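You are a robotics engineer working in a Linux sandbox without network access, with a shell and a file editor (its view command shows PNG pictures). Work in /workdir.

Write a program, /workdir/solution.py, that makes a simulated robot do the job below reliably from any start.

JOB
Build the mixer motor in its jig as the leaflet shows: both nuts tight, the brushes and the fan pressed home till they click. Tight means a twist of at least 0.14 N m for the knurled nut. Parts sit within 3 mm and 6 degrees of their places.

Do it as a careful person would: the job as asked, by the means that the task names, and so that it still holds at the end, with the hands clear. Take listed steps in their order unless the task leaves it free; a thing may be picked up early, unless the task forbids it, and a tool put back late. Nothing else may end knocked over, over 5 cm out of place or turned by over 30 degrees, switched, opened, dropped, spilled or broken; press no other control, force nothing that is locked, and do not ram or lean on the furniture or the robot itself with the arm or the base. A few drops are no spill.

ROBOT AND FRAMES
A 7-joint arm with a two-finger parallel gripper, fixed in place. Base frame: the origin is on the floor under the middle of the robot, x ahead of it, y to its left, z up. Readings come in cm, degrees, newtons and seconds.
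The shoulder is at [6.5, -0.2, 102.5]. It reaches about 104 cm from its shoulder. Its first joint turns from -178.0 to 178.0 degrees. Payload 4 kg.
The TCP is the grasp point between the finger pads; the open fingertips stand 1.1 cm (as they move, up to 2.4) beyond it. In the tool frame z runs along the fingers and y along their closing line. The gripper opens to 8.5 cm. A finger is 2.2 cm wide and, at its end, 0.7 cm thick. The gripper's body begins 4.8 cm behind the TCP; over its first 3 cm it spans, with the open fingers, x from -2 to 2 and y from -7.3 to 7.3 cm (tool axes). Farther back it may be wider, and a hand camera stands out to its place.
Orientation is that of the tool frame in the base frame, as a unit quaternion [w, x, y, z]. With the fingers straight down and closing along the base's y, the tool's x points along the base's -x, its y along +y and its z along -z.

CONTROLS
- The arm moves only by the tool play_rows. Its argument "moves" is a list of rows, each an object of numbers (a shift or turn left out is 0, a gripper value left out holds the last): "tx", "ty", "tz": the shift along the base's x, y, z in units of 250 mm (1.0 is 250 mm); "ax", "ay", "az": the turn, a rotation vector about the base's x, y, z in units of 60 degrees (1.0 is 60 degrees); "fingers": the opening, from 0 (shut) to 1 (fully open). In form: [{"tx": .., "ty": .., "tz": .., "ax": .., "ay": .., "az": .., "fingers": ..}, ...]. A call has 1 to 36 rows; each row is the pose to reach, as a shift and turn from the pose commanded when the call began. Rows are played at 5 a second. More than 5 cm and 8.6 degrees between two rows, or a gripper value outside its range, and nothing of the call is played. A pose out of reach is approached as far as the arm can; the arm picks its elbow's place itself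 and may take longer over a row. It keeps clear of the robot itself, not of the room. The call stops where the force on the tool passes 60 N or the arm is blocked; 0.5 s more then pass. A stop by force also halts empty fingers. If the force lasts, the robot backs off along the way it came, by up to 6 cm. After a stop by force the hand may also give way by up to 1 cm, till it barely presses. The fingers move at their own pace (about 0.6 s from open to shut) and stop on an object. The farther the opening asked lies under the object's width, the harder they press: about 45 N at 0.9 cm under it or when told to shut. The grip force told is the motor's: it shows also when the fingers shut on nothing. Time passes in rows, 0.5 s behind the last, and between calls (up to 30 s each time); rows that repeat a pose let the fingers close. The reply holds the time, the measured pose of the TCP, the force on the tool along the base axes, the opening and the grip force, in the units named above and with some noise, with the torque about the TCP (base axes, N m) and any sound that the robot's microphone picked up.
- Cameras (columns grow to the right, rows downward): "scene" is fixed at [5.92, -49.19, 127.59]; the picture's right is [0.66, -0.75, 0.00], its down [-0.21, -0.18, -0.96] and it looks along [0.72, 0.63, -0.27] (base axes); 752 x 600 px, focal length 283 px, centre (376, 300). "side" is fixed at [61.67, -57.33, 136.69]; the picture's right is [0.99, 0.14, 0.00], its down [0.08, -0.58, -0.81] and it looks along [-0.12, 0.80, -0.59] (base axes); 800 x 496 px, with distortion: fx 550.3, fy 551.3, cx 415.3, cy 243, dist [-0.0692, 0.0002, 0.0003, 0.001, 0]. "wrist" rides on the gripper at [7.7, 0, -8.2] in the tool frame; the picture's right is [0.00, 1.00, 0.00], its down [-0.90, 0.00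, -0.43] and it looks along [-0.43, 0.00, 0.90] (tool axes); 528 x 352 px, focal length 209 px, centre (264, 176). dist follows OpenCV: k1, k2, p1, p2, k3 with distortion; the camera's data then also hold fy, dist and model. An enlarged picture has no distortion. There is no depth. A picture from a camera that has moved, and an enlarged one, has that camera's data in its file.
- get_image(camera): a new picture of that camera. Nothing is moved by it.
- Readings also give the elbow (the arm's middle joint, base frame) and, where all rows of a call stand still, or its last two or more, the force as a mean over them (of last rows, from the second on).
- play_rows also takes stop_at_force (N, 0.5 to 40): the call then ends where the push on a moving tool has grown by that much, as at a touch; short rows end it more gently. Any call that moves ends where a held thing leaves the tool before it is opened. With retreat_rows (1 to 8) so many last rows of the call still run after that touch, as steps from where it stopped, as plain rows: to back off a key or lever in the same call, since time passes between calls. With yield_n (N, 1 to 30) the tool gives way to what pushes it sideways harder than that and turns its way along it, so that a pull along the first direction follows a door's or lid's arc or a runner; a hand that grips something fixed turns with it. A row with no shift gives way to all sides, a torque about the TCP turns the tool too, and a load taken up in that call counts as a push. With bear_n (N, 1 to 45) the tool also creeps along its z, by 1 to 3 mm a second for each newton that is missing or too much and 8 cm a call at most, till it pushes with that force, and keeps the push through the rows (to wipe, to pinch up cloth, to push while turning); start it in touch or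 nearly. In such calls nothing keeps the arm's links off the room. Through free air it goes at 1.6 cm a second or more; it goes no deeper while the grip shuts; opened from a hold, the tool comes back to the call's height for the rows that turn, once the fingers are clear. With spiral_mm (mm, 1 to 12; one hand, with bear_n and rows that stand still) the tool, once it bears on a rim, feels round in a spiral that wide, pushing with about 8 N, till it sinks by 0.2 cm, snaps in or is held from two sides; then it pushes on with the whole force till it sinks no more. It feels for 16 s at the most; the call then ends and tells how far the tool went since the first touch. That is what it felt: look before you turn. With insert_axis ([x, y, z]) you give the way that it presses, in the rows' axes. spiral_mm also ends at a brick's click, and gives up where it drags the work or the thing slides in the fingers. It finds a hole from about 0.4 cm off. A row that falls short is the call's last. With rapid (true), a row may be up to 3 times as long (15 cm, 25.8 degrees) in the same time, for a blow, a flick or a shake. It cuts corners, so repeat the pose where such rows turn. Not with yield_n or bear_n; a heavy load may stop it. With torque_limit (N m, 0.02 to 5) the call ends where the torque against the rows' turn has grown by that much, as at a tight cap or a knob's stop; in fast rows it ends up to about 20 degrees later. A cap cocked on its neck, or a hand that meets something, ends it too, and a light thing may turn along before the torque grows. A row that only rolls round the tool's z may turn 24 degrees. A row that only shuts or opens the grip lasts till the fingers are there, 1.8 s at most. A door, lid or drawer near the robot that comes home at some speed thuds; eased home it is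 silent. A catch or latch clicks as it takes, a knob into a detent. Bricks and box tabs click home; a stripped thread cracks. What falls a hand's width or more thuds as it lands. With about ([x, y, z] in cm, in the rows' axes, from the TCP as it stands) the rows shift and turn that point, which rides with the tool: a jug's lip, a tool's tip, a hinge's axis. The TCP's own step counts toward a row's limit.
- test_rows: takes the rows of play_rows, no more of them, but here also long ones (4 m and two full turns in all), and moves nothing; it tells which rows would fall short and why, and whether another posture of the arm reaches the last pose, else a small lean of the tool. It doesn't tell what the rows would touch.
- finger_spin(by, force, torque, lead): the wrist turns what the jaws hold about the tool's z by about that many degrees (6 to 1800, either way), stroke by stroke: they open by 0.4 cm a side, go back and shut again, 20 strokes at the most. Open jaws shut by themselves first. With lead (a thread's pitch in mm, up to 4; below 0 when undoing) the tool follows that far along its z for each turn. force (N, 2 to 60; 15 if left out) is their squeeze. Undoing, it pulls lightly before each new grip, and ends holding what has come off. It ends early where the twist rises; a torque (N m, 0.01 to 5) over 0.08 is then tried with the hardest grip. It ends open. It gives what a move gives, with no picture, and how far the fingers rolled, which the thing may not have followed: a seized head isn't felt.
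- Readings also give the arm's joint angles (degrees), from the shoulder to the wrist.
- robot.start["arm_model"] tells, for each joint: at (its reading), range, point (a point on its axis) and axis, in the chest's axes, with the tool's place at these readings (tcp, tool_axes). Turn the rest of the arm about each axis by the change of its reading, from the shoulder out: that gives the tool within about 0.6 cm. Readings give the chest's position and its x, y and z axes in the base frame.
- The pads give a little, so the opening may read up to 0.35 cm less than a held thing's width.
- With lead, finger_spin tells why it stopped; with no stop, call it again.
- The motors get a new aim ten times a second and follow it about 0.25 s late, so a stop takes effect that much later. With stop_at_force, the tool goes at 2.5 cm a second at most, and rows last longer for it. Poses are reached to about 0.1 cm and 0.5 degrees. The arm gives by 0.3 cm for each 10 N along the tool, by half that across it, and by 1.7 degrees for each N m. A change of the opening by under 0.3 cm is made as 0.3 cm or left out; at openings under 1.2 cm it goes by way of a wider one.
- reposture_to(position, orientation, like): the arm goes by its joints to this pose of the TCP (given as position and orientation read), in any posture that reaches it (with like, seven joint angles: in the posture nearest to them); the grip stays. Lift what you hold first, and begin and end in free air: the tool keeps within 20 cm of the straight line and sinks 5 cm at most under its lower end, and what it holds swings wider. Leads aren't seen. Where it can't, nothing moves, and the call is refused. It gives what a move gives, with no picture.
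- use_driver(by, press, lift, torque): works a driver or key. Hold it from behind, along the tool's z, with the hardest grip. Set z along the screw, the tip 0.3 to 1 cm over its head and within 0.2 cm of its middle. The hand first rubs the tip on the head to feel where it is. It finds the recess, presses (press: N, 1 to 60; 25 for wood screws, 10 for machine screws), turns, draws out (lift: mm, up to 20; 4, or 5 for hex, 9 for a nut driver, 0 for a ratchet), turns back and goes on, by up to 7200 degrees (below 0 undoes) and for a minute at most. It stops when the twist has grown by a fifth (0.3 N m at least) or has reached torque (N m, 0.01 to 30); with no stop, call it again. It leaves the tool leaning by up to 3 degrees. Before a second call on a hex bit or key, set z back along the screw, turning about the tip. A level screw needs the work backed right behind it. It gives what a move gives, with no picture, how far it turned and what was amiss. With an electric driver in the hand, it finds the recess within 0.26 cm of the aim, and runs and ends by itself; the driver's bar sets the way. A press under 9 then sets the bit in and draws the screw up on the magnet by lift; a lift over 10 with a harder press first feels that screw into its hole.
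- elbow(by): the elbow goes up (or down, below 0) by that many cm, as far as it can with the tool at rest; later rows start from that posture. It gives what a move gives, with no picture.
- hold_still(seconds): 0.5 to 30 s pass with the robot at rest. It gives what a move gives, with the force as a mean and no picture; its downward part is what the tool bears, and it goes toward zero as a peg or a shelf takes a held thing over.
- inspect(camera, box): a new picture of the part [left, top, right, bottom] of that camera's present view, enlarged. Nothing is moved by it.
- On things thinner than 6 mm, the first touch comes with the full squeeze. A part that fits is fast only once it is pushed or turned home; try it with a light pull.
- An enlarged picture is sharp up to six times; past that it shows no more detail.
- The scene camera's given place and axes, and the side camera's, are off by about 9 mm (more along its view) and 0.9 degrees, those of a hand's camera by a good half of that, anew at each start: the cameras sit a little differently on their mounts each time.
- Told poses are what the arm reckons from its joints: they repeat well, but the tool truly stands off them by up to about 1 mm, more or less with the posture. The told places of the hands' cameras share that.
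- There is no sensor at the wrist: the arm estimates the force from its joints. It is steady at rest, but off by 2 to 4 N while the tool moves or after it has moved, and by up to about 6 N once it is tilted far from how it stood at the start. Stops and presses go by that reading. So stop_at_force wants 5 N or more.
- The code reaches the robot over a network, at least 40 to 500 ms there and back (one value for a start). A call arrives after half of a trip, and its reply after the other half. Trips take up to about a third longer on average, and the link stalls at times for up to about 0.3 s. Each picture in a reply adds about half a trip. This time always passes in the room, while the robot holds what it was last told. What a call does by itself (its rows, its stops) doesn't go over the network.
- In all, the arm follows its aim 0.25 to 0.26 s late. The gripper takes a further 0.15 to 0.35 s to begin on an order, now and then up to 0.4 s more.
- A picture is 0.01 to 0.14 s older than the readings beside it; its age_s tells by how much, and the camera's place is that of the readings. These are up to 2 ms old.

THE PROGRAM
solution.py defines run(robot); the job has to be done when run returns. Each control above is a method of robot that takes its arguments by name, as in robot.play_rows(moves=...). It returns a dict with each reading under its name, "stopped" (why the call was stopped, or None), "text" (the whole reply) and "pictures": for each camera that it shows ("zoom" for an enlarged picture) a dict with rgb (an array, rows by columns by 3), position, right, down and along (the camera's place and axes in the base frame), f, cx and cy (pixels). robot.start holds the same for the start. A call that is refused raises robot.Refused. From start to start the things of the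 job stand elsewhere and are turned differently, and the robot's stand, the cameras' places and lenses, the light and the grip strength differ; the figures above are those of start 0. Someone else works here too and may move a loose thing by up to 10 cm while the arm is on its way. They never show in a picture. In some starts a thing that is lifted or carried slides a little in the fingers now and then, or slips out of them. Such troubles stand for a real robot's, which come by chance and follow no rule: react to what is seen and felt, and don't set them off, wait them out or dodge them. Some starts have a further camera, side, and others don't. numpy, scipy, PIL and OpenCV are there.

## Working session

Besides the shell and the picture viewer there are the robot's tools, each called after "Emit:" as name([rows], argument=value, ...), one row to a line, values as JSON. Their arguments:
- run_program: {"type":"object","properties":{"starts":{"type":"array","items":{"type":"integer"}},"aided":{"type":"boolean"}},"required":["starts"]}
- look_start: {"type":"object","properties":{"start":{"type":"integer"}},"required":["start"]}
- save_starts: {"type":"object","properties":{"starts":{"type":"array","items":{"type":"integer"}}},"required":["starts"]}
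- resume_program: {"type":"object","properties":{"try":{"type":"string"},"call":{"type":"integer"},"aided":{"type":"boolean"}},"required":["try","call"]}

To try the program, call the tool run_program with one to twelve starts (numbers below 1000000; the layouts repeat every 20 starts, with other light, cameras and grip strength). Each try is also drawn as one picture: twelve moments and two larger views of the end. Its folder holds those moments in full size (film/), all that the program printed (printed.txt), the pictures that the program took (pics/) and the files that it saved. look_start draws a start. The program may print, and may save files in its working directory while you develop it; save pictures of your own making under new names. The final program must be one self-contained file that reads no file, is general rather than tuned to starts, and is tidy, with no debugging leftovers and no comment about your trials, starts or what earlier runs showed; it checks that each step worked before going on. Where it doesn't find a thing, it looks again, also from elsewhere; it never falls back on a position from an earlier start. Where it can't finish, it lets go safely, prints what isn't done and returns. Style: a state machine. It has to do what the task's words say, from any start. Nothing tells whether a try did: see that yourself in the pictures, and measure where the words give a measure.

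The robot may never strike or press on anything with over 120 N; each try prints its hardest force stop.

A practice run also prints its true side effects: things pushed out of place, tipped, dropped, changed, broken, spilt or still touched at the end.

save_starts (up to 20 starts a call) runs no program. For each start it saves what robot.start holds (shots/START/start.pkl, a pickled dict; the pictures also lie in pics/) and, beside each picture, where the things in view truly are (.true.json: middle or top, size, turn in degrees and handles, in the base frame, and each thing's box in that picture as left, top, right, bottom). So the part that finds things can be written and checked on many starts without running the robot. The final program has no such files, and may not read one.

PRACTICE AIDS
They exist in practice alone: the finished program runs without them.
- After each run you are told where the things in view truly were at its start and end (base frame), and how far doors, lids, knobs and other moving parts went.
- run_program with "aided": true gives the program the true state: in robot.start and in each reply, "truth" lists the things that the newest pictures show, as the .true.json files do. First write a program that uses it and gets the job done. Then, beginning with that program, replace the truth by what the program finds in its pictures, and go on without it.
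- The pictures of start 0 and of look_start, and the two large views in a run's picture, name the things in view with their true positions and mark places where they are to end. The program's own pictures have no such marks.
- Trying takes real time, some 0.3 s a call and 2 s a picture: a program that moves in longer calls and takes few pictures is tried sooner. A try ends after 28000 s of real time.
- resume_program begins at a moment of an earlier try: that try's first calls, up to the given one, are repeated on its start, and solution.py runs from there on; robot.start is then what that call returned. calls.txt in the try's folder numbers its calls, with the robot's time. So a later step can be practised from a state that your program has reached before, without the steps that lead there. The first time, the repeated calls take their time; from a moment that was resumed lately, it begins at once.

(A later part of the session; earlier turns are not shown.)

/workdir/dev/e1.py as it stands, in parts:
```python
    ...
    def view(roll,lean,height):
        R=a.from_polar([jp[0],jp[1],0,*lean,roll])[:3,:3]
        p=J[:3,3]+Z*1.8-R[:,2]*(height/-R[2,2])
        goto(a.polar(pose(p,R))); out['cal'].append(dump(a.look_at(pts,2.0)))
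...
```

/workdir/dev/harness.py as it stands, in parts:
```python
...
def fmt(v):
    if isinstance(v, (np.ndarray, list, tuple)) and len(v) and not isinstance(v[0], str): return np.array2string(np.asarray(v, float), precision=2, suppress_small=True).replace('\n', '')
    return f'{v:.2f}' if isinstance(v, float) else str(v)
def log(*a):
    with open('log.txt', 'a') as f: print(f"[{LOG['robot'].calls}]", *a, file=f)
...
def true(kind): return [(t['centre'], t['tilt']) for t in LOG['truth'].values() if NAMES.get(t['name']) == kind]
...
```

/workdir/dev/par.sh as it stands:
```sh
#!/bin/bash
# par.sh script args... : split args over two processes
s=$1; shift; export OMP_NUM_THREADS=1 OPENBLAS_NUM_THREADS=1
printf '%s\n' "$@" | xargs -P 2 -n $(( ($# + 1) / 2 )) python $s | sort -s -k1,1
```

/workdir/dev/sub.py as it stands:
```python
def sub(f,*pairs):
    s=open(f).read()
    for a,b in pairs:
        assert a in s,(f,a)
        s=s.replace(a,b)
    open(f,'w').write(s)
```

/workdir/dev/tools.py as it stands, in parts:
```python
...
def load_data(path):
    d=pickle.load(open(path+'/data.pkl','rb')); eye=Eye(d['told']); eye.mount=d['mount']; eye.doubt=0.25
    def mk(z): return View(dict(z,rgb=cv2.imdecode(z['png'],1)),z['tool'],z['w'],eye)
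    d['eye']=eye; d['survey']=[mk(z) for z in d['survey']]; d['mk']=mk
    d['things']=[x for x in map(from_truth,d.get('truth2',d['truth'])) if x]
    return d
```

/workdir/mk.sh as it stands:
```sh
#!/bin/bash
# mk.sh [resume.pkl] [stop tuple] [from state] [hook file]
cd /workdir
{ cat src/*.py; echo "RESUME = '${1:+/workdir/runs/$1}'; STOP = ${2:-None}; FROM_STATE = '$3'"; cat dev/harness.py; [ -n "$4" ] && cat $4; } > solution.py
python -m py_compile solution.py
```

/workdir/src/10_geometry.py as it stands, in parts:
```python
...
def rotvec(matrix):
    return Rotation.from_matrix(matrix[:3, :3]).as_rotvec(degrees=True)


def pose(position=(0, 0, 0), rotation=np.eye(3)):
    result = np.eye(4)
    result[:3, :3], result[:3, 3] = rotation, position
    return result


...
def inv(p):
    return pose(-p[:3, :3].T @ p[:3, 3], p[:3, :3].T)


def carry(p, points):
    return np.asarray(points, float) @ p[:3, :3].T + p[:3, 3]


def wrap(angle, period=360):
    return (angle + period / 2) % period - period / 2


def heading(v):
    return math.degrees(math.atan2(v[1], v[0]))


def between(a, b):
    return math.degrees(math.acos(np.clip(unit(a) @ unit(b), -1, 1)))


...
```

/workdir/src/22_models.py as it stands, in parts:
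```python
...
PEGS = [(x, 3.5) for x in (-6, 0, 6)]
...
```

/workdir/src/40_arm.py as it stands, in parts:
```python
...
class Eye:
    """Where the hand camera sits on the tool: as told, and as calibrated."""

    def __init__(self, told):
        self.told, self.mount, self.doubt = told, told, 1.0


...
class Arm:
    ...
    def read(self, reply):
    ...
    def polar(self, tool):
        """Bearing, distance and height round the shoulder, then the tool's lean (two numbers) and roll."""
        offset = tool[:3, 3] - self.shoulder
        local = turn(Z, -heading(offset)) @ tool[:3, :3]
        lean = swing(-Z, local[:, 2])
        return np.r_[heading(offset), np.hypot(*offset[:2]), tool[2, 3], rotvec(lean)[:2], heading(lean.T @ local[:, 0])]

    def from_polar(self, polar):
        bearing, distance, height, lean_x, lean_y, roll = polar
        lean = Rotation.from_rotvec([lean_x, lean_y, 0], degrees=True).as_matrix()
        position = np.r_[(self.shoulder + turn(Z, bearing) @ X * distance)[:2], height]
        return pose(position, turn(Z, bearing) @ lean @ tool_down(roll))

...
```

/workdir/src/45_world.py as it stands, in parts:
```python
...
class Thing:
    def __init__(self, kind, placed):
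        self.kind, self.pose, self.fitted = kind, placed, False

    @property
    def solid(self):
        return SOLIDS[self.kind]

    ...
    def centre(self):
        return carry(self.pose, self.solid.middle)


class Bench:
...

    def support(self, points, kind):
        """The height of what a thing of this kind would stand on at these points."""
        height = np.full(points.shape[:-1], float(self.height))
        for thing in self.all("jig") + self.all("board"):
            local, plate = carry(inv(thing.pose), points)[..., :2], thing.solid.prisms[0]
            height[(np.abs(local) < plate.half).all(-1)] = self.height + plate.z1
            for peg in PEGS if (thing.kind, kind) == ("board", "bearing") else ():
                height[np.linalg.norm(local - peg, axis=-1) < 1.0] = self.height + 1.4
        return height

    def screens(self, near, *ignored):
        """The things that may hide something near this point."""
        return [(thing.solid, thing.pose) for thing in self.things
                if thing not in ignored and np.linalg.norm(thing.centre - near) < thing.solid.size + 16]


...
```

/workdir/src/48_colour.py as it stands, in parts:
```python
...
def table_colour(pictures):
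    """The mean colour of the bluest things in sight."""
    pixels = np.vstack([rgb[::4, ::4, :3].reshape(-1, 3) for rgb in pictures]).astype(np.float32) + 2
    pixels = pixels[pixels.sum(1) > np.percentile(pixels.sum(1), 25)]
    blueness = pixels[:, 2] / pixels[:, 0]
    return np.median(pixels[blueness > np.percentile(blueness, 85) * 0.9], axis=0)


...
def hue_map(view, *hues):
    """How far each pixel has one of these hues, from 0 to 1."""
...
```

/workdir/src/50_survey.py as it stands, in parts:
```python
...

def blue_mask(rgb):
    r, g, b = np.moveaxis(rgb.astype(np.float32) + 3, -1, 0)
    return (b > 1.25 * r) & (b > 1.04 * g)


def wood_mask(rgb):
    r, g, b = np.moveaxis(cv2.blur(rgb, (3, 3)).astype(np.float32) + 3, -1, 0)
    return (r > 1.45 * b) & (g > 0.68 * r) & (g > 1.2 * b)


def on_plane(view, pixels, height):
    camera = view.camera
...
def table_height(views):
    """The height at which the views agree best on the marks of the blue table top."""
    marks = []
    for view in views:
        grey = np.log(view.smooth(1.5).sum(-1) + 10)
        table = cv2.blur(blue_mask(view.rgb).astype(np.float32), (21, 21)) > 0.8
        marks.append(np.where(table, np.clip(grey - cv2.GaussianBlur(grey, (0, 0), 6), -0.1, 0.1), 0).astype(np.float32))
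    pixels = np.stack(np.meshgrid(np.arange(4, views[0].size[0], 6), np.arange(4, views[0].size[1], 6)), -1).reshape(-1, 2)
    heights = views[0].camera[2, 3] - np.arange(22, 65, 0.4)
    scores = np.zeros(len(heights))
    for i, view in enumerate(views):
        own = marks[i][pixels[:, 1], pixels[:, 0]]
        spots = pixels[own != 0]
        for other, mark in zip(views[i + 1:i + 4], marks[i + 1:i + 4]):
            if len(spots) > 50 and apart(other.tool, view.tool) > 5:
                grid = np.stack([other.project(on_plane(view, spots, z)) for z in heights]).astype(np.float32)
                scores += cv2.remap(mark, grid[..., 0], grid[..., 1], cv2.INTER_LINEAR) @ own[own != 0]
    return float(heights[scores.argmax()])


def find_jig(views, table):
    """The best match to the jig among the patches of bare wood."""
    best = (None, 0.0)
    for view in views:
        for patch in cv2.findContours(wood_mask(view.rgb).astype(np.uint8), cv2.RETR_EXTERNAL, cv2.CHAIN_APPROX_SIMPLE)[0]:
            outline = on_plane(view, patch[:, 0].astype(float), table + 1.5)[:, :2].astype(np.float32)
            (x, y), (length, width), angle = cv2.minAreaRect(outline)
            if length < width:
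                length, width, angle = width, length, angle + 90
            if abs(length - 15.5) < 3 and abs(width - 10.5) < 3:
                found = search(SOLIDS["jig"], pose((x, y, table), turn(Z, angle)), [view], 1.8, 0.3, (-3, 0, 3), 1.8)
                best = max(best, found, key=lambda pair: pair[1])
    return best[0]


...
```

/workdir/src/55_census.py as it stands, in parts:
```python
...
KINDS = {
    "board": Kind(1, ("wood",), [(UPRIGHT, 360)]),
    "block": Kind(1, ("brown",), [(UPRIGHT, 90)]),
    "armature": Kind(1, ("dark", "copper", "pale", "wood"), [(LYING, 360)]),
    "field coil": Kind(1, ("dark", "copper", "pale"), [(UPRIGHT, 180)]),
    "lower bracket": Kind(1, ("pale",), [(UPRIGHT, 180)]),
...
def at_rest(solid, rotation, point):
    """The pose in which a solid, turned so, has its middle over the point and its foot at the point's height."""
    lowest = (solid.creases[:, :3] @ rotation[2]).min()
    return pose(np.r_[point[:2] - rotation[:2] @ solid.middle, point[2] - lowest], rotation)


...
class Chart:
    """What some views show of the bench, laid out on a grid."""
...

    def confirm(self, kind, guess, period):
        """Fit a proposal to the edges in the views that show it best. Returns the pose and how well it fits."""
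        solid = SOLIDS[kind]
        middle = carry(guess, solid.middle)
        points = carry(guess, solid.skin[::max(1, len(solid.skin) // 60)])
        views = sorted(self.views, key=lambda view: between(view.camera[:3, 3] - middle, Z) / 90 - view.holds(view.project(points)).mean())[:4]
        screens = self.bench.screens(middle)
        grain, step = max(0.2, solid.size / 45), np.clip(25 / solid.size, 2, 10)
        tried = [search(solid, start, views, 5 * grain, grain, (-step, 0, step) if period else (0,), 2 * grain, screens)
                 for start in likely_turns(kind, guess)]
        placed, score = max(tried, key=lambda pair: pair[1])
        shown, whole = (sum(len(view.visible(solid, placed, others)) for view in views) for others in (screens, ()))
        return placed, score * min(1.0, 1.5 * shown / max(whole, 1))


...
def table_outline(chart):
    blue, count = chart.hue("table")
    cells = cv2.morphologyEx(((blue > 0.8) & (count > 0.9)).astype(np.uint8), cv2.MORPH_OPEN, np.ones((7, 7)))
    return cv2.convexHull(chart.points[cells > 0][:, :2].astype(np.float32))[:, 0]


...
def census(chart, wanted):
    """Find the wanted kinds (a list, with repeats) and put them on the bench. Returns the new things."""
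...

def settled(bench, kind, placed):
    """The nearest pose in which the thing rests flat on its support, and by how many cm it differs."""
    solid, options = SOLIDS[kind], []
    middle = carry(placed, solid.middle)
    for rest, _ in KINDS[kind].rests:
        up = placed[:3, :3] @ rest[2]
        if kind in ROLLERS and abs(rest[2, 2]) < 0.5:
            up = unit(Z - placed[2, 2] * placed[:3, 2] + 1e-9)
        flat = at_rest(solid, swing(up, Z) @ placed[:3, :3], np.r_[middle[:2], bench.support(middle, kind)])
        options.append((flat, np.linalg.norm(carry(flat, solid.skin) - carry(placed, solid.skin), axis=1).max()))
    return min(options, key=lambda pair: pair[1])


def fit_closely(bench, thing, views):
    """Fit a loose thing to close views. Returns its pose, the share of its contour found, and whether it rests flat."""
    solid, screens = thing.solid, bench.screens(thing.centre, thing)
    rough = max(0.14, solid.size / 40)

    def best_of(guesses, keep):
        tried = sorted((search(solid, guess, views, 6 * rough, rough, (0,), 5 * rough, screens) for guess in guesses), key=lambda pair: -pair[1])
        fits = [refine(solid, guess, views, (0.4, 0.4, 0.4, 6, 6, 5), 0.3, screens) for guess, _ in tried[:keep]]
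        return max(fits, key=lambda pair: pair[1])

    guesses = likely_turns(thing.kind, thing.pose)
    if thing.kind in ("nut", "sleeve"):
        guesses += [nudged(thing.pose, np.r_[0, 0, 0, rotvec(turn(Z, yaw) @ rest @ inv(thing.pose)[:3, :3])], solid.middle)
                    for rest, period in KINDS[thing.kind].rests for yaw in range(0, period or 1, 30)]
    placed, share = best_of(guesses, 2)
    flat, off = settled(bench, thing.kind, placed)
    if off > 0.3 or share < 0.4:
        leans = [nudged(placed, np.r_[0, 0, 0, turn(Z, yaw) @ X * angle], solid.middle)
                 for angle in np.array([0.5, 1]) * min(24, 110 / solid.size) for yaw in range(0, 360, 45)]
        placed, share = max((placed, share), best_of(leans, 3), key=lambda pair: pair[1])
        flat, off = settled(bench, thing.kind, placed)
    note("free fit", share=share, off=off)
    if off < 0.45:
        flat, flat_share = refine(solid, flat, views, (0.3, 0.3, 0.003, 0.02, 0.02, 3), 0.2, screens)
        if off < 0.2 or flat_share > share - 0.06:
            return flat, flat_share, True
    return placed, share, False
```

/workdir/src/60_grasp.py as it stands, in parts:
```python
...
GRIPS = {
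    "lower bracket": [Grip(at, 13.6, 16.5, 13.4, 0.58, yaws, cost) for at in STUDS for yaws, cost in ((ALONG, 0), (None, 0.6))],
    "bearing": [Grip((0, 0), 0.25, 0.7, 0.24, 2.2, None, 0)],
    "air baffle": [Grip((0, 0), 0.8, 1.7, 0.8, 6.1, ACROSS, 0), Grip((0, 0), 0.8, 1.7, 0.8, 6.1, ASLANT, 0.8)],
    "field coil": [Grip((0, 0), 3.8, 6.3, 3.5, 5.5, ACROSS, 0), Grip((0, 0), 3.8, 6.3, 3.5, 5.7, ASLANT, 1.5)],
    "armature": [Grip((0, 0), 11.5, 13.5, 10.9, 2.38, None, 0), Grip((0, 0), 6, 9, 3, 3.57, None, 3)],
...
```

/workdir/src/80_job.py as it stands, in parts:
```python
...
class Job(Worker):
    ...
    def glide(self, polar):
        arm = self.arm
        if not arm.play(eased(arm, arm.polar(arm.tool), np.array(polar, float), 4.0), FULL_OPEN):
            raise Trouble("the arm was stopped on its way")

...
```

Emit:
run_program(starts=[22], aided=true)

```text
start 22: the program ran to its end; ended at 2 s after 1 calls; force stops 0; side effects: none; picture: runs/038_start22/film.png
truly, at the start (base frame, cm): lower bracket middle [8.2, 80.3, 80.3], turned -126.0 degrees; sealed bearing middle [44.1, 33.1, 73.7], turned -34.0 degrees; mixer armature middle [30.6, 62.4, 73.8], turned -123.0 degrees; air baffle middle [2.5, 67.0, 72.8], turned -34.0 degrees; field coil middle [19.9, 60.4, 75.6], turned 147.0 degrees; upper bracket middle [48.3, 54.6, 73.7], turned -106.0 degrees; sealed bearing middle [49.1, 29.8, 73.7], turned -34.0 degrees; spacer sleeve middle [47.8, 26.2, 74.9], turned 175.0 degrees; spacer sleeve middle [26.1, 40.5, 72.6], turned -44.0 degrees; knurled nut middle [39.6, 50.5, 72.8], turned -28.0 degrees; carbon brush middle [51.3, 40.3, 72.7], turned -22.0 degrees; knurled nut middle [21.4, 44.7, 72.8], turned 73.0 degrees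; carbon brush middle [58.5, 34.2, 72.7], turned -47.0 degrees; cooling fan middle [66.4, 33.2, 72.8], turned 58.0 degrees; drilled block middle [14.7, 71.3, 73.2], turned -45.0 degrees
truly, at the end (base frame, cm): lower bracket middle [8.2, 80.3, 80.3], turned -126.0 degrees; sealed bearing middle [44.1, 33.1, 73.7], turned -34.0 degrees; mixer armature middle [30.6, 62.4, 73.8], turned -123.0 degrees; air baffle middle [2.5, 67.0, 72.8], turned -34.0 degrees; field coil middle [19.9, 60.4, 75.6], turned 147.0 degrees; upper bracket middle [48.3, 54.6, 73.7], turned -106.0 degrees; sealed bearing middle [49.1, 29.8, 73.7], turned -34.0 degrees; spacer sleeve middle [47.8, 26.2, 74.9], turned 175.0 degrees; spacer sleeve middle [26.1, 40.5, 72.6], turned -44.0 degrees; knurled nut middle [39.6, 50.5, 72.8], turned -28.0 degrees; carbon brush middle [51.3, 40.3, 72.7], turned -22.0 degrees; knurled nut middle [21.4, 44.7, 72.8], turned 73.0 degrees; carbon brush middle [58.5, 34.2, 72.7], turned -47.0 degrees; cooling fan middle [66.4, 33.2, 72.8], turned 58.0 degrees; drilled block middle [14.7, 71.3, 73.2], turned -45.0 degrees
done 0 None
```

```bash
cd /workdir && cat runs/038_start22/log.txt
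```

```text
[0] [95.68223424 42.21744308 98.22        0.          0.         84.31776576] [95.1, 18.9, -0.5, 95.7, 0.2, 65.4, 84.3] [ 1.81 42.   98.22]
[1] STOP play_rows stopped in row 5: the arm was blocked (arm near the robot's body); the commanded pose is now the measured one
[1] clock: 2.1
position: [0.73, 42.19, 99.73]
orientation: [-0.005, 0.119, 0.993, 0.012]
ft_force: [-1.2, -0.5, -1.7]
torque: [0.07, -0.09, -0.02]
width: 8.53
grip_force: 0.0
joint angles: [93.2, 17.6, -4.8, 94.7, 1.4, 66.2, 68.0]
elbow: [5.8, 12.69, 142.61]
joints allow a turn about the tool's z of: [0.0, -170.0]
chest position: [-0.01, -0.01, 102.48]
chest axes: [[1.0, 0.0, 0.0], [0.0, 1.0, 0.0], [0.0, 0.0, 1.0]]
stops so far: 1
stopped in row 5: the arm was blocked (arm near the robot's body); the commanded pose is now the measured one
[1] [97.10496299 42.52655171 99.73        0.22481308 -1.47238594 69.22769232] [93.2, 17.6, -4.8, 94.7, 1.4, 66.2, 68.0]
```

View /workdir/runs/038_start22/film.png

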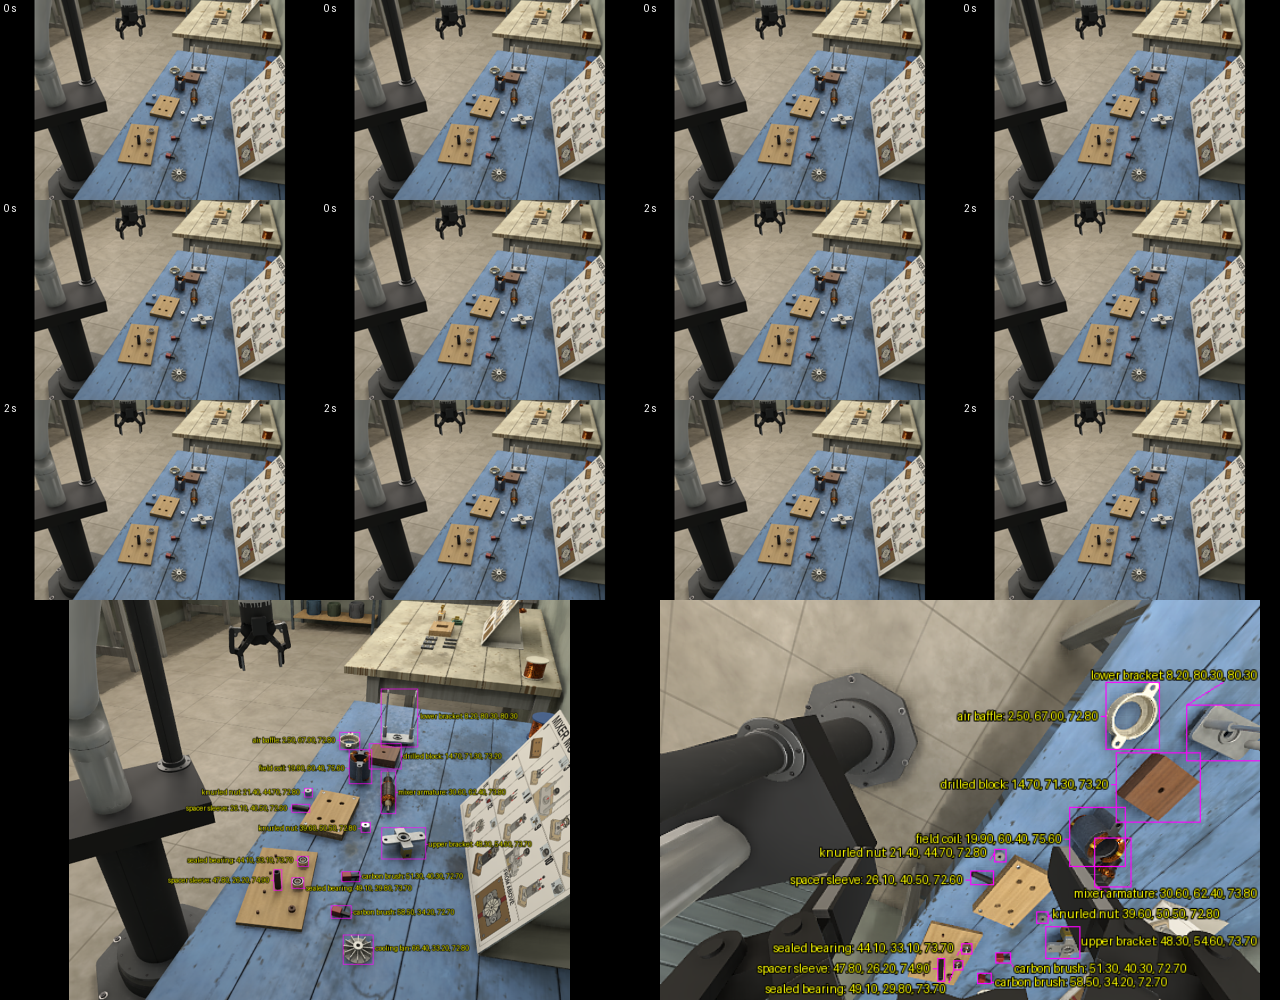

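```bash
cd /workdir && cat > dev/h_t.py <<'E'
def hook(job, state):
    arm = job.arm
    log(arm.polar(arm.tool), arm.joints, arm.tool[:3,3], {k: p['position'] for k, p in arm.robot.start['pictures'].items()})
    first = True
    for radius, z in ((42, 107), (55, 107), (68, 100), (55, 78), (68, 78)):
        rows = []
        for b in range(80, 125, 3):
            p = arm.from_polar([b, radius, z, 0, -8, 60]); base = arm.tool
            numbers = np.r_[(p[:3, 3] - base[:3, 3]) / 25, rotvec(p @ inv(base)) / 60]
            rows.append(dict(zip(("tx", "ty", "tz", "ax", "ay", "az"), map(float, numbers))))
        r = arm.robot.test_rows(moves=rows)
        if first: log(list(r.keys())); first = False
        log(radius, z, r['text'][:420].replace('\n', ' | '))
E
./mk.sh "" None "" dev/h_t.py
```

```text
(no output)
```

Emit:
run_program(starts=[22])

```text
start 22: the program ran to its end; ended at 2 s after 5 calls; force stops 0; side effects: none; picture: runs/039_start22/film.png
truly, at the start (base frame, cm): lower bracket middle [8.2, 80.3, 80.3], turned -126.0 degrees; sealed bearing middle [44.1, 33.1, 73.7], turned -34.0 degrees; mixer armature middle [30.6, 62.4, 73.8], turned -123.0 degrees; air baffle middle [2.5, 67.0, 72.8], turned -34.0 degrees; field coil middle [19.9, 60.4, 75.6], turned 147.0 degrees; upper bracket middle [48.3, 54.6, 73.7], turned -106.0 degrees; sealed bearing middle [49.1, 29.8, 73.7], turned -34.0 degrees; spacer sleeve middle [47.8, 26.2, 74.9], turned 175.0 degrees; spacer sleeve middle [26.1, 40.5, 72.6], turned -44.0 degrees; knurled nut middle [39.6, 50.5, 72.8], turned -28.0 degrees; carbon brush middle [51.3, 40.3, 72.7], turned -22.0 degrees; knurled nut middle [21.4, 44.7, 72.8], turned 73.0 degrees; carbon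 brush middle [58.5, 34.2, 72.7], turned -47.0 degrees; cooling fan middle [66.4, 33.2, 72.8], turned 58.0 degrees; drilled block middle [14.7, 71.3, 73.2], turned -45.0 degrees
truly, at the end (base frame, cm): lower bracket middle [8.2, 80.3, 80.3], turned -126.0 degrees; sealed bearing middle [44.1, 33.1, 73.7], turned -34.0 degrees; mixer armature middle [30.6, 62.4, 73.8], turned -123.0 degrees; air baffle middle [2.5, 67.0, 72.8], turned -34.0 degrees; field coil middle [19.9, 60.4, 75.6], turned 147.0 degrees; upper bracket middle [48.3, 54.6, 73.7], turned -106.0 degrees; sealed bearing middle [49.1, 29.8, 73.7], turned -34.0 degrees; spacer sleeve middle [47.8, 26.2, 74.9], turned 175.0 degrees; spacer sleeve middle [26.1, 40.5, 72.6], turned -44.0 degrees; knurled nut middle [39.6, 50.5, 72.8], turned -28.0 degrees; carbon brush middle [51.3, 40.3, 72.7], turned -22.0 degrees; knurled nut middle [21.4, 44.7, 72.8], turned 73.0 degrees; carbon brush middle [58.5, 34.2, 72.7], turned -47.0 degrees; cooling fan middle [66.4, 33.2, 72.8], turned 58.0 degrees; drilled block middle [14.7, 71.3, 73.2], turned -45.0 degrees
done 0 None
```

```bash
cd /workdir && cat runs/039_start22/log.txt
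```

```text
[0] [95.68223424 42.21744308 98.22        0.          0.         84.31776576] [95.1, 18.9, -0.5, 95.7, 0.2, 65.4, 84.3] [ 1.81 42.   98.22] {'scene': array([104.8 ,   7.48, 137.25]), 'wrist': array([ -5.74,  41.97, 106.48]), 'side': array([  7.38, -71.13, 137.51])}
[1] ['stopped', 'text', 'every row is in reach', 'pictures']
[1] 42 107 every row is in reach
[2] 55 107 every row is in reach
[3] 68 100 every row is in reach
[4] 55 78 every row is in reach
[5] 68 78 every row is in reach
```

```bash
cd /workdir && cat > dev/h_t.py <<'E'
def hook(job, state):
    arm = job.arm
    for goal in ([104, 44, 107, 0, -8, 0],) * 3 + ([80, 44, 107, 0, -8, 0], [104, 44, 107, 0, -8, 0], [80, 60, 100, 0, -8, 0], [104, 60, 100, 0, -8, 0], [115, 60, 100, 0, -8, 0], [80, 66, 95, 0, 0, 0], [115, 66, 95, 0, 0, 0], [80, 44, 90, 0, 0, 0], [115, 44, 90, 0, 0, 0]):
        try: job.glide(goal)
        except Trouble: pass
        log(goal, fmt(arm.polar(arm.tool)), arm.joints)
    cv2.imwrite('s.jpg', arm.robot.get_image(camera='side')['pictures']['side']['rgb'][..., ::-1])
E
./mk.sh "" None "" dev/h_t.py
```

```text
(no output)
```

Emit:
run_program(starts=[22], aided=true)

```text
start 22: the program ran to its end; ended at 35 s after 13 calls; force stops 0; side effects: none; picture: runs/040_start22/film.png
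truly, at the start (base frame, cm): lower bracket middle [8.2, 80.3, 80.3], turned -126.0 degrees; sealed bearing middle [44.1, 33.1, 73.7], turned -34.0 degrees; mixer armature middle [30.6, 62.4, 73.8], turned -123.0 degrees; air baffle middle [2.5, 67.0, 72.8], turned -34.0 degrees; field coil middle [19.9, 60.4, 75.6], turned 147.0 degrees; upper bracket middle [48.3, 54.6, 73.7], turned -106.0 degrees; sealed bearing middle [49.1, 29.8, 73.7], turned -34.0 degrees; spacer sleeve middle [47.8, 26.2, 74.9], turned 175.0 degrees; spacer sleeve middle [26.1, 40.5, 72.6], turned -44.0 degrees; knurled nut middle [39.6, 50.5, 72.8], turned -28.0 degrees; carbon brush middle [51.3, 40.3, 72.7], turned -22.0 degrees; knurled nut middle [21.4, 44.7, 72.8], turned 73.0 degrees; carbon brush middle [58.5, 34.2, 72.7], turned -47.0 degrees; cooling fan middle [66.4, 33.2, 72.8], turned 58.0 degrees; drilled block middle [14.7, 71.3, 73.2], turned -45.0 degrees
truly, at the end (base frame, cm): lower bracket middle [8.2, 80.3, 80.3], turned -126.0 degrees; sealed bearing middle [44.1, 33.1, 73.7], turned -34.0 degrees; mixer armature middle [30.6, 62.4, 73.8], turned -123.0 degrees; air baffle middle [2.5, 67.0, 72.8], turned -34.0 degrees; field coil middle [19.9, 60.4, 75.6], turned 147.0 degrees; upper bracket middle [48.3, 54.6, 73.7], turned -106.0 degrees; sealed bearing middle [49.1, 29.8, 73.7], turned -34.0 degrees; spacer sleeve middle [47.8, 26.2, 74.9], turned 175.0 degrees; spacer sleeve middle [26.1, 40.5, 72.6], turned -44.0 degrees; knurled nut middle [39.6, 50.5, 72.8], turned -28.0 degrees; carbon brush middle [51.3, 40.3, 72.7], turned -22.0 degrees; knurled nut middle [21.4, 44.7, 72.8], turned 73.0 degrees; carbon brush middle [58.5, 34.2, 72.7], turned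 -47.0 degrees; cooling fan middle [66.4, 33.2, 72.8], turned 58.0 degrees; drilled block middle [14.7, 71.3, 73.2], turned -45.0 degrees
done 0 None
```

```bash
cd /workdir && cut -c1-170 runs/040_start22/log.txt
```

```text
[1] STOP play_rows stopped in row 5: the arm was blocked (arm near the robot's body); the commanded pose is now the measured one
[1] [104, 44, 107, 0, -8, 0] [97.12 42.53 99.75  0.2  -1.58 69.21] [93.2, 17.6, -4.8, 94.7, 1.4, 66.2, 67.9]
[2] [104, 44, 107, 0, -8, 0] [104.    44.   107.03  -0.14  -7.83   0.01] [88.4, 13.4, -19.9, 88.1, 5.4, 71.5, -4.9]
[3] [104, 44, 107, 0, -8, 0] [103.96  43.99 107.     0.33  -8.05   0.05] [88.0, 13.2, -19.8, 88.5, 4.9, 71.0, -4.3]
[4] [80, 44, 107, 0, -8, 0] [ 79.99  44.02 106.89  -0.21  -7.92  -0.16] [89.4, 12.1, 11.9, 89.2, -2.7, 71.1, 2.7]
[5] [104, 44, 107, 0, -8, 0] [104.03  43.92 107.1    0.01  -7.85  -0.02] [76.3, 15.3, -36.2, 87.7, 10.5, 72.2, -9.5]
[6] [80, 60, 100, 0, -8, 0] [79.99 60.07 99.94  0.23 -8.12  0.16] [67.9, 38.4, -24.0, 63.9, 16.0, 72.5, -9.8]
[7] [104, 60, 100, 0, -8, 0] [104.08  59.97 100.02  -0.37  -8.13  -0.23] [90.1, 39.0, -28.8, 64.0, 19.9, 73.3, -12.7]
[8] [115, 60, 100, 0, -8, 0] [115.02  60.02  99.99   0.2   -7.77   0.12] [99.9, 39.9, -31.2, 63.2, 21.2, 74.1, -13.0]
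[9] [80, 66, 95, 0, 0, 0] [79.97 66.03 94.97  0.01 -0.16  0.13] [74.4, 56.5, -20.5, 35.4, 17.1, 89.7, -6.0]
[10] [115, 66, 95, 0, 0, 0] [114.98  65.98  95.07  -0.07  -0.32  -0.33] [108.1, 56.9, -25.6, 35.8, 21.4, 89.8, -8.0]
[11] [80, 44, 90, 0, 0, 0] [79.92 44.   89.96  0.18 -0.15  0.42] [63.6, 29.1, -23.4, 100.0, 13.6, 53.6, -12.0]
[12] [115, 44, 90, 0, 0, 0] [115.08  44.07  90.     0.01   0.41  -0.07] [92.6, 31.5, -33.2, 99.1, 20.2, 55.9, -18.7]
```

```bash
cd /workdir && cat > dev/t_swap.py <<'E'
exec(open('/workdir/dev/tools.py').read())
for p in sys.argv[1:]:
    d=load_data(p); views=d['survey']; d['eye'].table=table_colour([v.rgb for v in views])
    bench=Bench(d['jig'][2,3]); jig=Thing('jig',d['jig']); bench.things=[jig]
    chart=Chart(bench,views,jig.centre,62); bench.outline=table_outline(chart)
    def note(what,*a,found=(),kinds=(),**k):
        if 'nut' in kinds:
            for t in d['things']:
                if t.kind in('nut','bearing'):
                    print(p[-2:],t.kind,t.centre,[(f.kind,round(s,2),round(f.centre[2]-72,1),round(between(f.pose[:3,2],Z))) for s,f in found if np.linalg.norm(f.centre-t.centre)<2.5][:4])
    census(chart,[k for k,v in KINDS.items() for _ in range(v.count)])
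E
dev/par.sh dev/t_swap.py runs/037_start24 runs/037_start26
python - <<'E'
import json,glob,math,collections
R=collections.defaultdict(list)
for s in range(20):
    seen={}
    for f in glob.glob(f'/workdir/shots/{s}/pics/*.true.json'):
        j=json.load(open(f)); j=j if isinstance(j,list) else j.get('things',j)
        for t in j:
            c=t.get('centre') or t.get('middle')
            if c: seen[t['name'],tuple(c)]=t
    for (n,c),t in seen.items(): R[n].append(round(math.hypot(c[0]-6.3,c[1])))
for n,r in R.items(): print(n,sorted(r)[:2],sorted(r)[-12:])
E
```

```text
24 bearing [42.8 29.3 73.7] [('bearing', np.float64(0.9), np.float64(1.8), 0), ('nut', np.float64(0.86), np.float64(1.4), 0), ('nut', np.float64(0.83), np.float64(1.8), 180), ('nut', np.float64(0.46), np.float64(2.2), 90)]
24 bearing [47.  25.  73.7] [('nut', np.float64(0.93), np.float64(1.4), 0), ('bearing', np.float64(0.91), np.float64(2.0), 0), ('nut', np.float64(0.9), np.float64(1.6), 180), ('nut', np.float64(0.46), np.float64(2.2), 90)]
24 nut [61.  29.4 72.8] [('nut', np.float64(0.91), np.float64(1.0), 0), ('nut', np.float64(0.75), np.float64(1.2), 180), ('bearing', np.float64(0.69), np.float64(0.8), 0), ('nut', np.float64(0.42), np.float64(1.2), 90)]
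24 nut [55.5 33.  72.8] [('nut', np.float64(0.87), np.float64(1.0), 0), ('nut', np.float64(0.73), np.float64(1.2), 180), ('bearing', np.float64(0.64), np.float64(0.8), 0), ('nut', np.float64(0.39), np.float64(1.4), 90)]
26 bearing [50.7 26.3 73.7] [('nut', np.float64(0.94), np.float64(1.4), 0), ('nut', np.float64(0.92), np.float64(1.6), 180), ('bearing', np.float64(0.91), np.float64(1.7), 0), ('nut', np.float64(0.4), np.float64(1.9), 90)]
26 bearing [55.  22.1 73.7] [('bearing', np.float64(0.87), np.float64(1.7), 0), ('sleeve', np.float64(0.35), np.float64(2.5), 0), ('nut', np.float64(0.34), np.float64(2.1), 90), ('sleeve', np.float64(0.24), np.float64(1.8), 90)]
26 nut [33.2 31.5 72.8] [('nut', np.float64(0.9), np.float64(1.2), 0), ('nut', np.float64(0.81), np.float64(1.2), 180), ('bearing', np.float64(0.71), np.float64(0.7), 0), ('nut', np.float64(0.44), np.float64(0.5), 90)]
26 nut [46.7 23.8 73.6] [('nut', np.float64(0.94), np.float64(1.8), 0), ('nut', np.float64(0.83), np.float64(2.0), 180), ('bearing', np.float64(0.74), np.float64(1.5), 0), ('nut', np.float64(0.44), np.float64(1.5), 90)]
lower bracket [55, 56] [66, 67, 68, 68, 69, 69, 70, 70, 71, 75, 77, 80]
sealed bearing [42, 42] [55, 56, 56, 56, 56, 57, 57, 57, 57, 58, 62, 63]
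mixer armature [43, 47] [67, 68, 68, 71, 72, 73, 73, 74, 76, 79, 86, 87]
air baffle [41, 50] [65, 65, 67, 68, 68, 69, 69, 69, 69, 71, 71, 77]
field coil [44, 47] [59, 61, 62, 65, 66, 67, 70, 70, 71, 73, 75, 77]
upper bracket [40, 42] [64, 64, 64, 64, 65, 66, 66, 67, 69, 69, 69, 71]
spacer sleeve [36, 38] [63, 63, 65, 66, 66, 68, 71, 72, 72, 74, 77, 85]
knurled nut [34, 34] [65, 67, 68, 68, 69, 70, 72, 72, 72, 73, 78, 79]
carbon brush [46, 56] [69, 69, 70, 71, 71, 73, 73, 73, 74, 74, 74, 75]
cooling fan [43, 45] [62, 63, 64, 66, 66, 67, 69, 71, 72, 73, 73, 74]
drilled block [64, 65] [65, 65, 66, 66, 66, 69, 69, 70, 73, 73, 74, 76]
parts board [39, 45] [39, 45, 49, 49, 50, 50, 50, 51, 53, 54]
```

```bash
cd /workdir && cat dev/sub.py && python - <<'E'
exec(open('dev/sub.py').read())
sub('src/55_census.py',
("""    lowest = (solid.creases[:, :3] @ rotation[2]).min()
""","""    lowest = (solid.skin @ rotation[2]).min() - solid.cell / 2
"""),
("""        return placed, score * min(1.0, 1.5 * shown / max(whole, 1))
""","""        sunk = self.bench.support(carry(placed, solid.middle), kind) - carry(placed, solid.skin)[:, 2].min()
        return placed, score * min(1.0, 1.5 * shown / max(whole, 1)) * (0.75 if sunk > 0.8 else 1)
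"""),
("""def settled(bench""","""def still_there(chart, thing):
    placed, score = chart.confirm(thing.kind, thing.pose, 0, thing)
    return score > 0.22 and np.linalg.norm(carry(placed, thing.solid.middle) - thing.centre) < 1.0


def settled(bench"""),
("def confirm(self, kind, guess, period):","def confirm(self, kind, guess, period, *ignored):"),
("screens = self.bench.screens(middle)\n","screens = self.bench.screens(middle, *ignored)\n"),
("if off < 0.2 or flat_share","if off < 0.3 or flat_share"),
)
sub('src/45_world.py',
("""        self.kind, self.pose, self.fitted = kind, placed, False
""","""        self.kind, self.pose = kind, placed
        self.fitted, self.examined, self.flat, self.shifts = False, False, True, 0
"""),
("""    def support(self""","""    def loose(self):
        return [thing for thing in self.things if thing.kind in GRIPS and not thing.fitted]

    def support(self"""),
("""            for peg in PEGS if (thing.kind, kind) == ("board", "bearing") else ():
                height[np.linalg.norm(local - peg, axis=-1) < 1.0] = self.height + 1.4
""","""            for peg in PEGS if thing.kind == "board" and kind in ("bearing", "nut") else ():
                height[np.linalg.norm(local - peg, axis=-1) < 1.0] = self.height + (1.4 if kind == "bearing" else 2.0)
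"""),
)
sub('src/50_survey.py',
('''def blue_mask(rgb):
    r, g, b = np.moveaxis(rgb.astype(np.float32) + 3, -1, 0)
    return (b > 1.25 * r) & (b > 1.04 * g)


def wood_mask(rgb):
    r, g, b = np.moveaxis(cv2.blur(rgb, (3, 3)).astype(np.float32) + 3, -1, 0)
    return (r > 1.45 * b) & (g > 0.68 * r) & (g > 1.2 * b)


''',''),
("cv2.blur(blue_mask(view.rgb).astype(np.float32), (21, 21)) > 0.8",'cv2.blur(hue_map(view, "table"), (21, 21)) > 0.8'),
("""        for patch in cv2.findContours(wood_mask(view.rgb).astype(np.uint8), cv2""","""        wood = cv2.blur(hue_map(view, "wood"), (3, 3)) > 0.5
        for patch in cv2.findContours(wood.astype(np.uint8), cv2"""),
)
sub('src/40_arm.py',
("self.told, self.mount, self.doubt = told, told, 1.0","self.told, self.mount, self.doubt = told, told, 1.0\n        self.table = None"),
('"""Where the hand camera sits on the tool: as told, and as calibrated."""','"""Where the hand camera sits on the tool, as told and as calibrated, and how it renders the table\'s blue."""'),
)
E
cat > dev/t_jig.py <<'E'
exec(open('/workdir/dev/tools.py').read())
for p in sys.argv[1:]:
    d=load_data(p); views=d['survey']; d['eye'].table=table_colour([v.rgb for v in views[:8]]); d['eye'].mount=d['told']; d['eye'].doubt=1
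    h=table_height(views); j=find_jig(views,h)
    print(p[-2:],d['eye'].table,round(h,1),None if j is None else (j[:3,3]-d['jig'][:3,3],round(wrap(heading(j[:,0])-heading(d['jig'][:,0]),180),1)),[round(float(hue_map(v,'table')[:120,130:400].mean()),2) for v in views[:8]])
E
dev/par.sh dev/t_jig.py runs/037_start2[03456789]
```

```text
def sub(f,*pairs):
    s=open(f).read()
    for a,b in pairs:
        assert a in s,(f,a)
        s=s.replace(a,b)
    open(f,'w').write(s)
20 [ 87. 107. 130.] 72.6 (array([-0.044,  0.776,  1.277]), -0.3) [0.0, 0.0, 0.19, 0.81, 0.69, 0.95, 0.98, 0.99]
23 [ 99. 127. 158.] 72.9 (array([0.044, 0.217, 0.66 ]), -0.1) [0.06, 0.57, 0.44, 0.53, 0.82, 1.0, 0.41, 0.0]
24 [ 91. 121. 156.] 72.1 (array([-0.362, -0.149,  0.069]), -0.0) [0.49, 0.73, 0.82, 0.93, 0.93, 1.0, 0.93, 0.17]
25 [123. 142. 166.] 72.6 (array([-0.13 , -0.335,  0.612]), -0.1) [0.27, 0.68, 0.65, 0.9, 0.82, 0.98, 0.7, 0.0]
26 [102. 124. 149.] 70.9 (array([-0.704,  0.247, -1.346]), 0.3) [0.31, 0.81, 0.81, 0.91, 0.89, 0.95, 0.67, 0.0]
27 [100. 126. 157.] 72.2 (array([0.172, 0.636, 0.84 ]), -0.1) [0.23, 0.75, 0.94, 0.8, 0.99, 0.98, 0.67, 0.0]
28 [ 98. 124. 149.] 72.2 (array([-0.764, -0.386,  0.191]), -0.1) [0.29, 0.94, 0.6, 0.92, 0.87, 0.82, 0.71, 0.01]
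29 [129. 164. 209.] 72.2 (array([-0.454, -0.078, -0.418]), 0.1) [0.0, 0.48, 0.98, 0.43, 0.29, 0.63, 0.14, 0.0]
```

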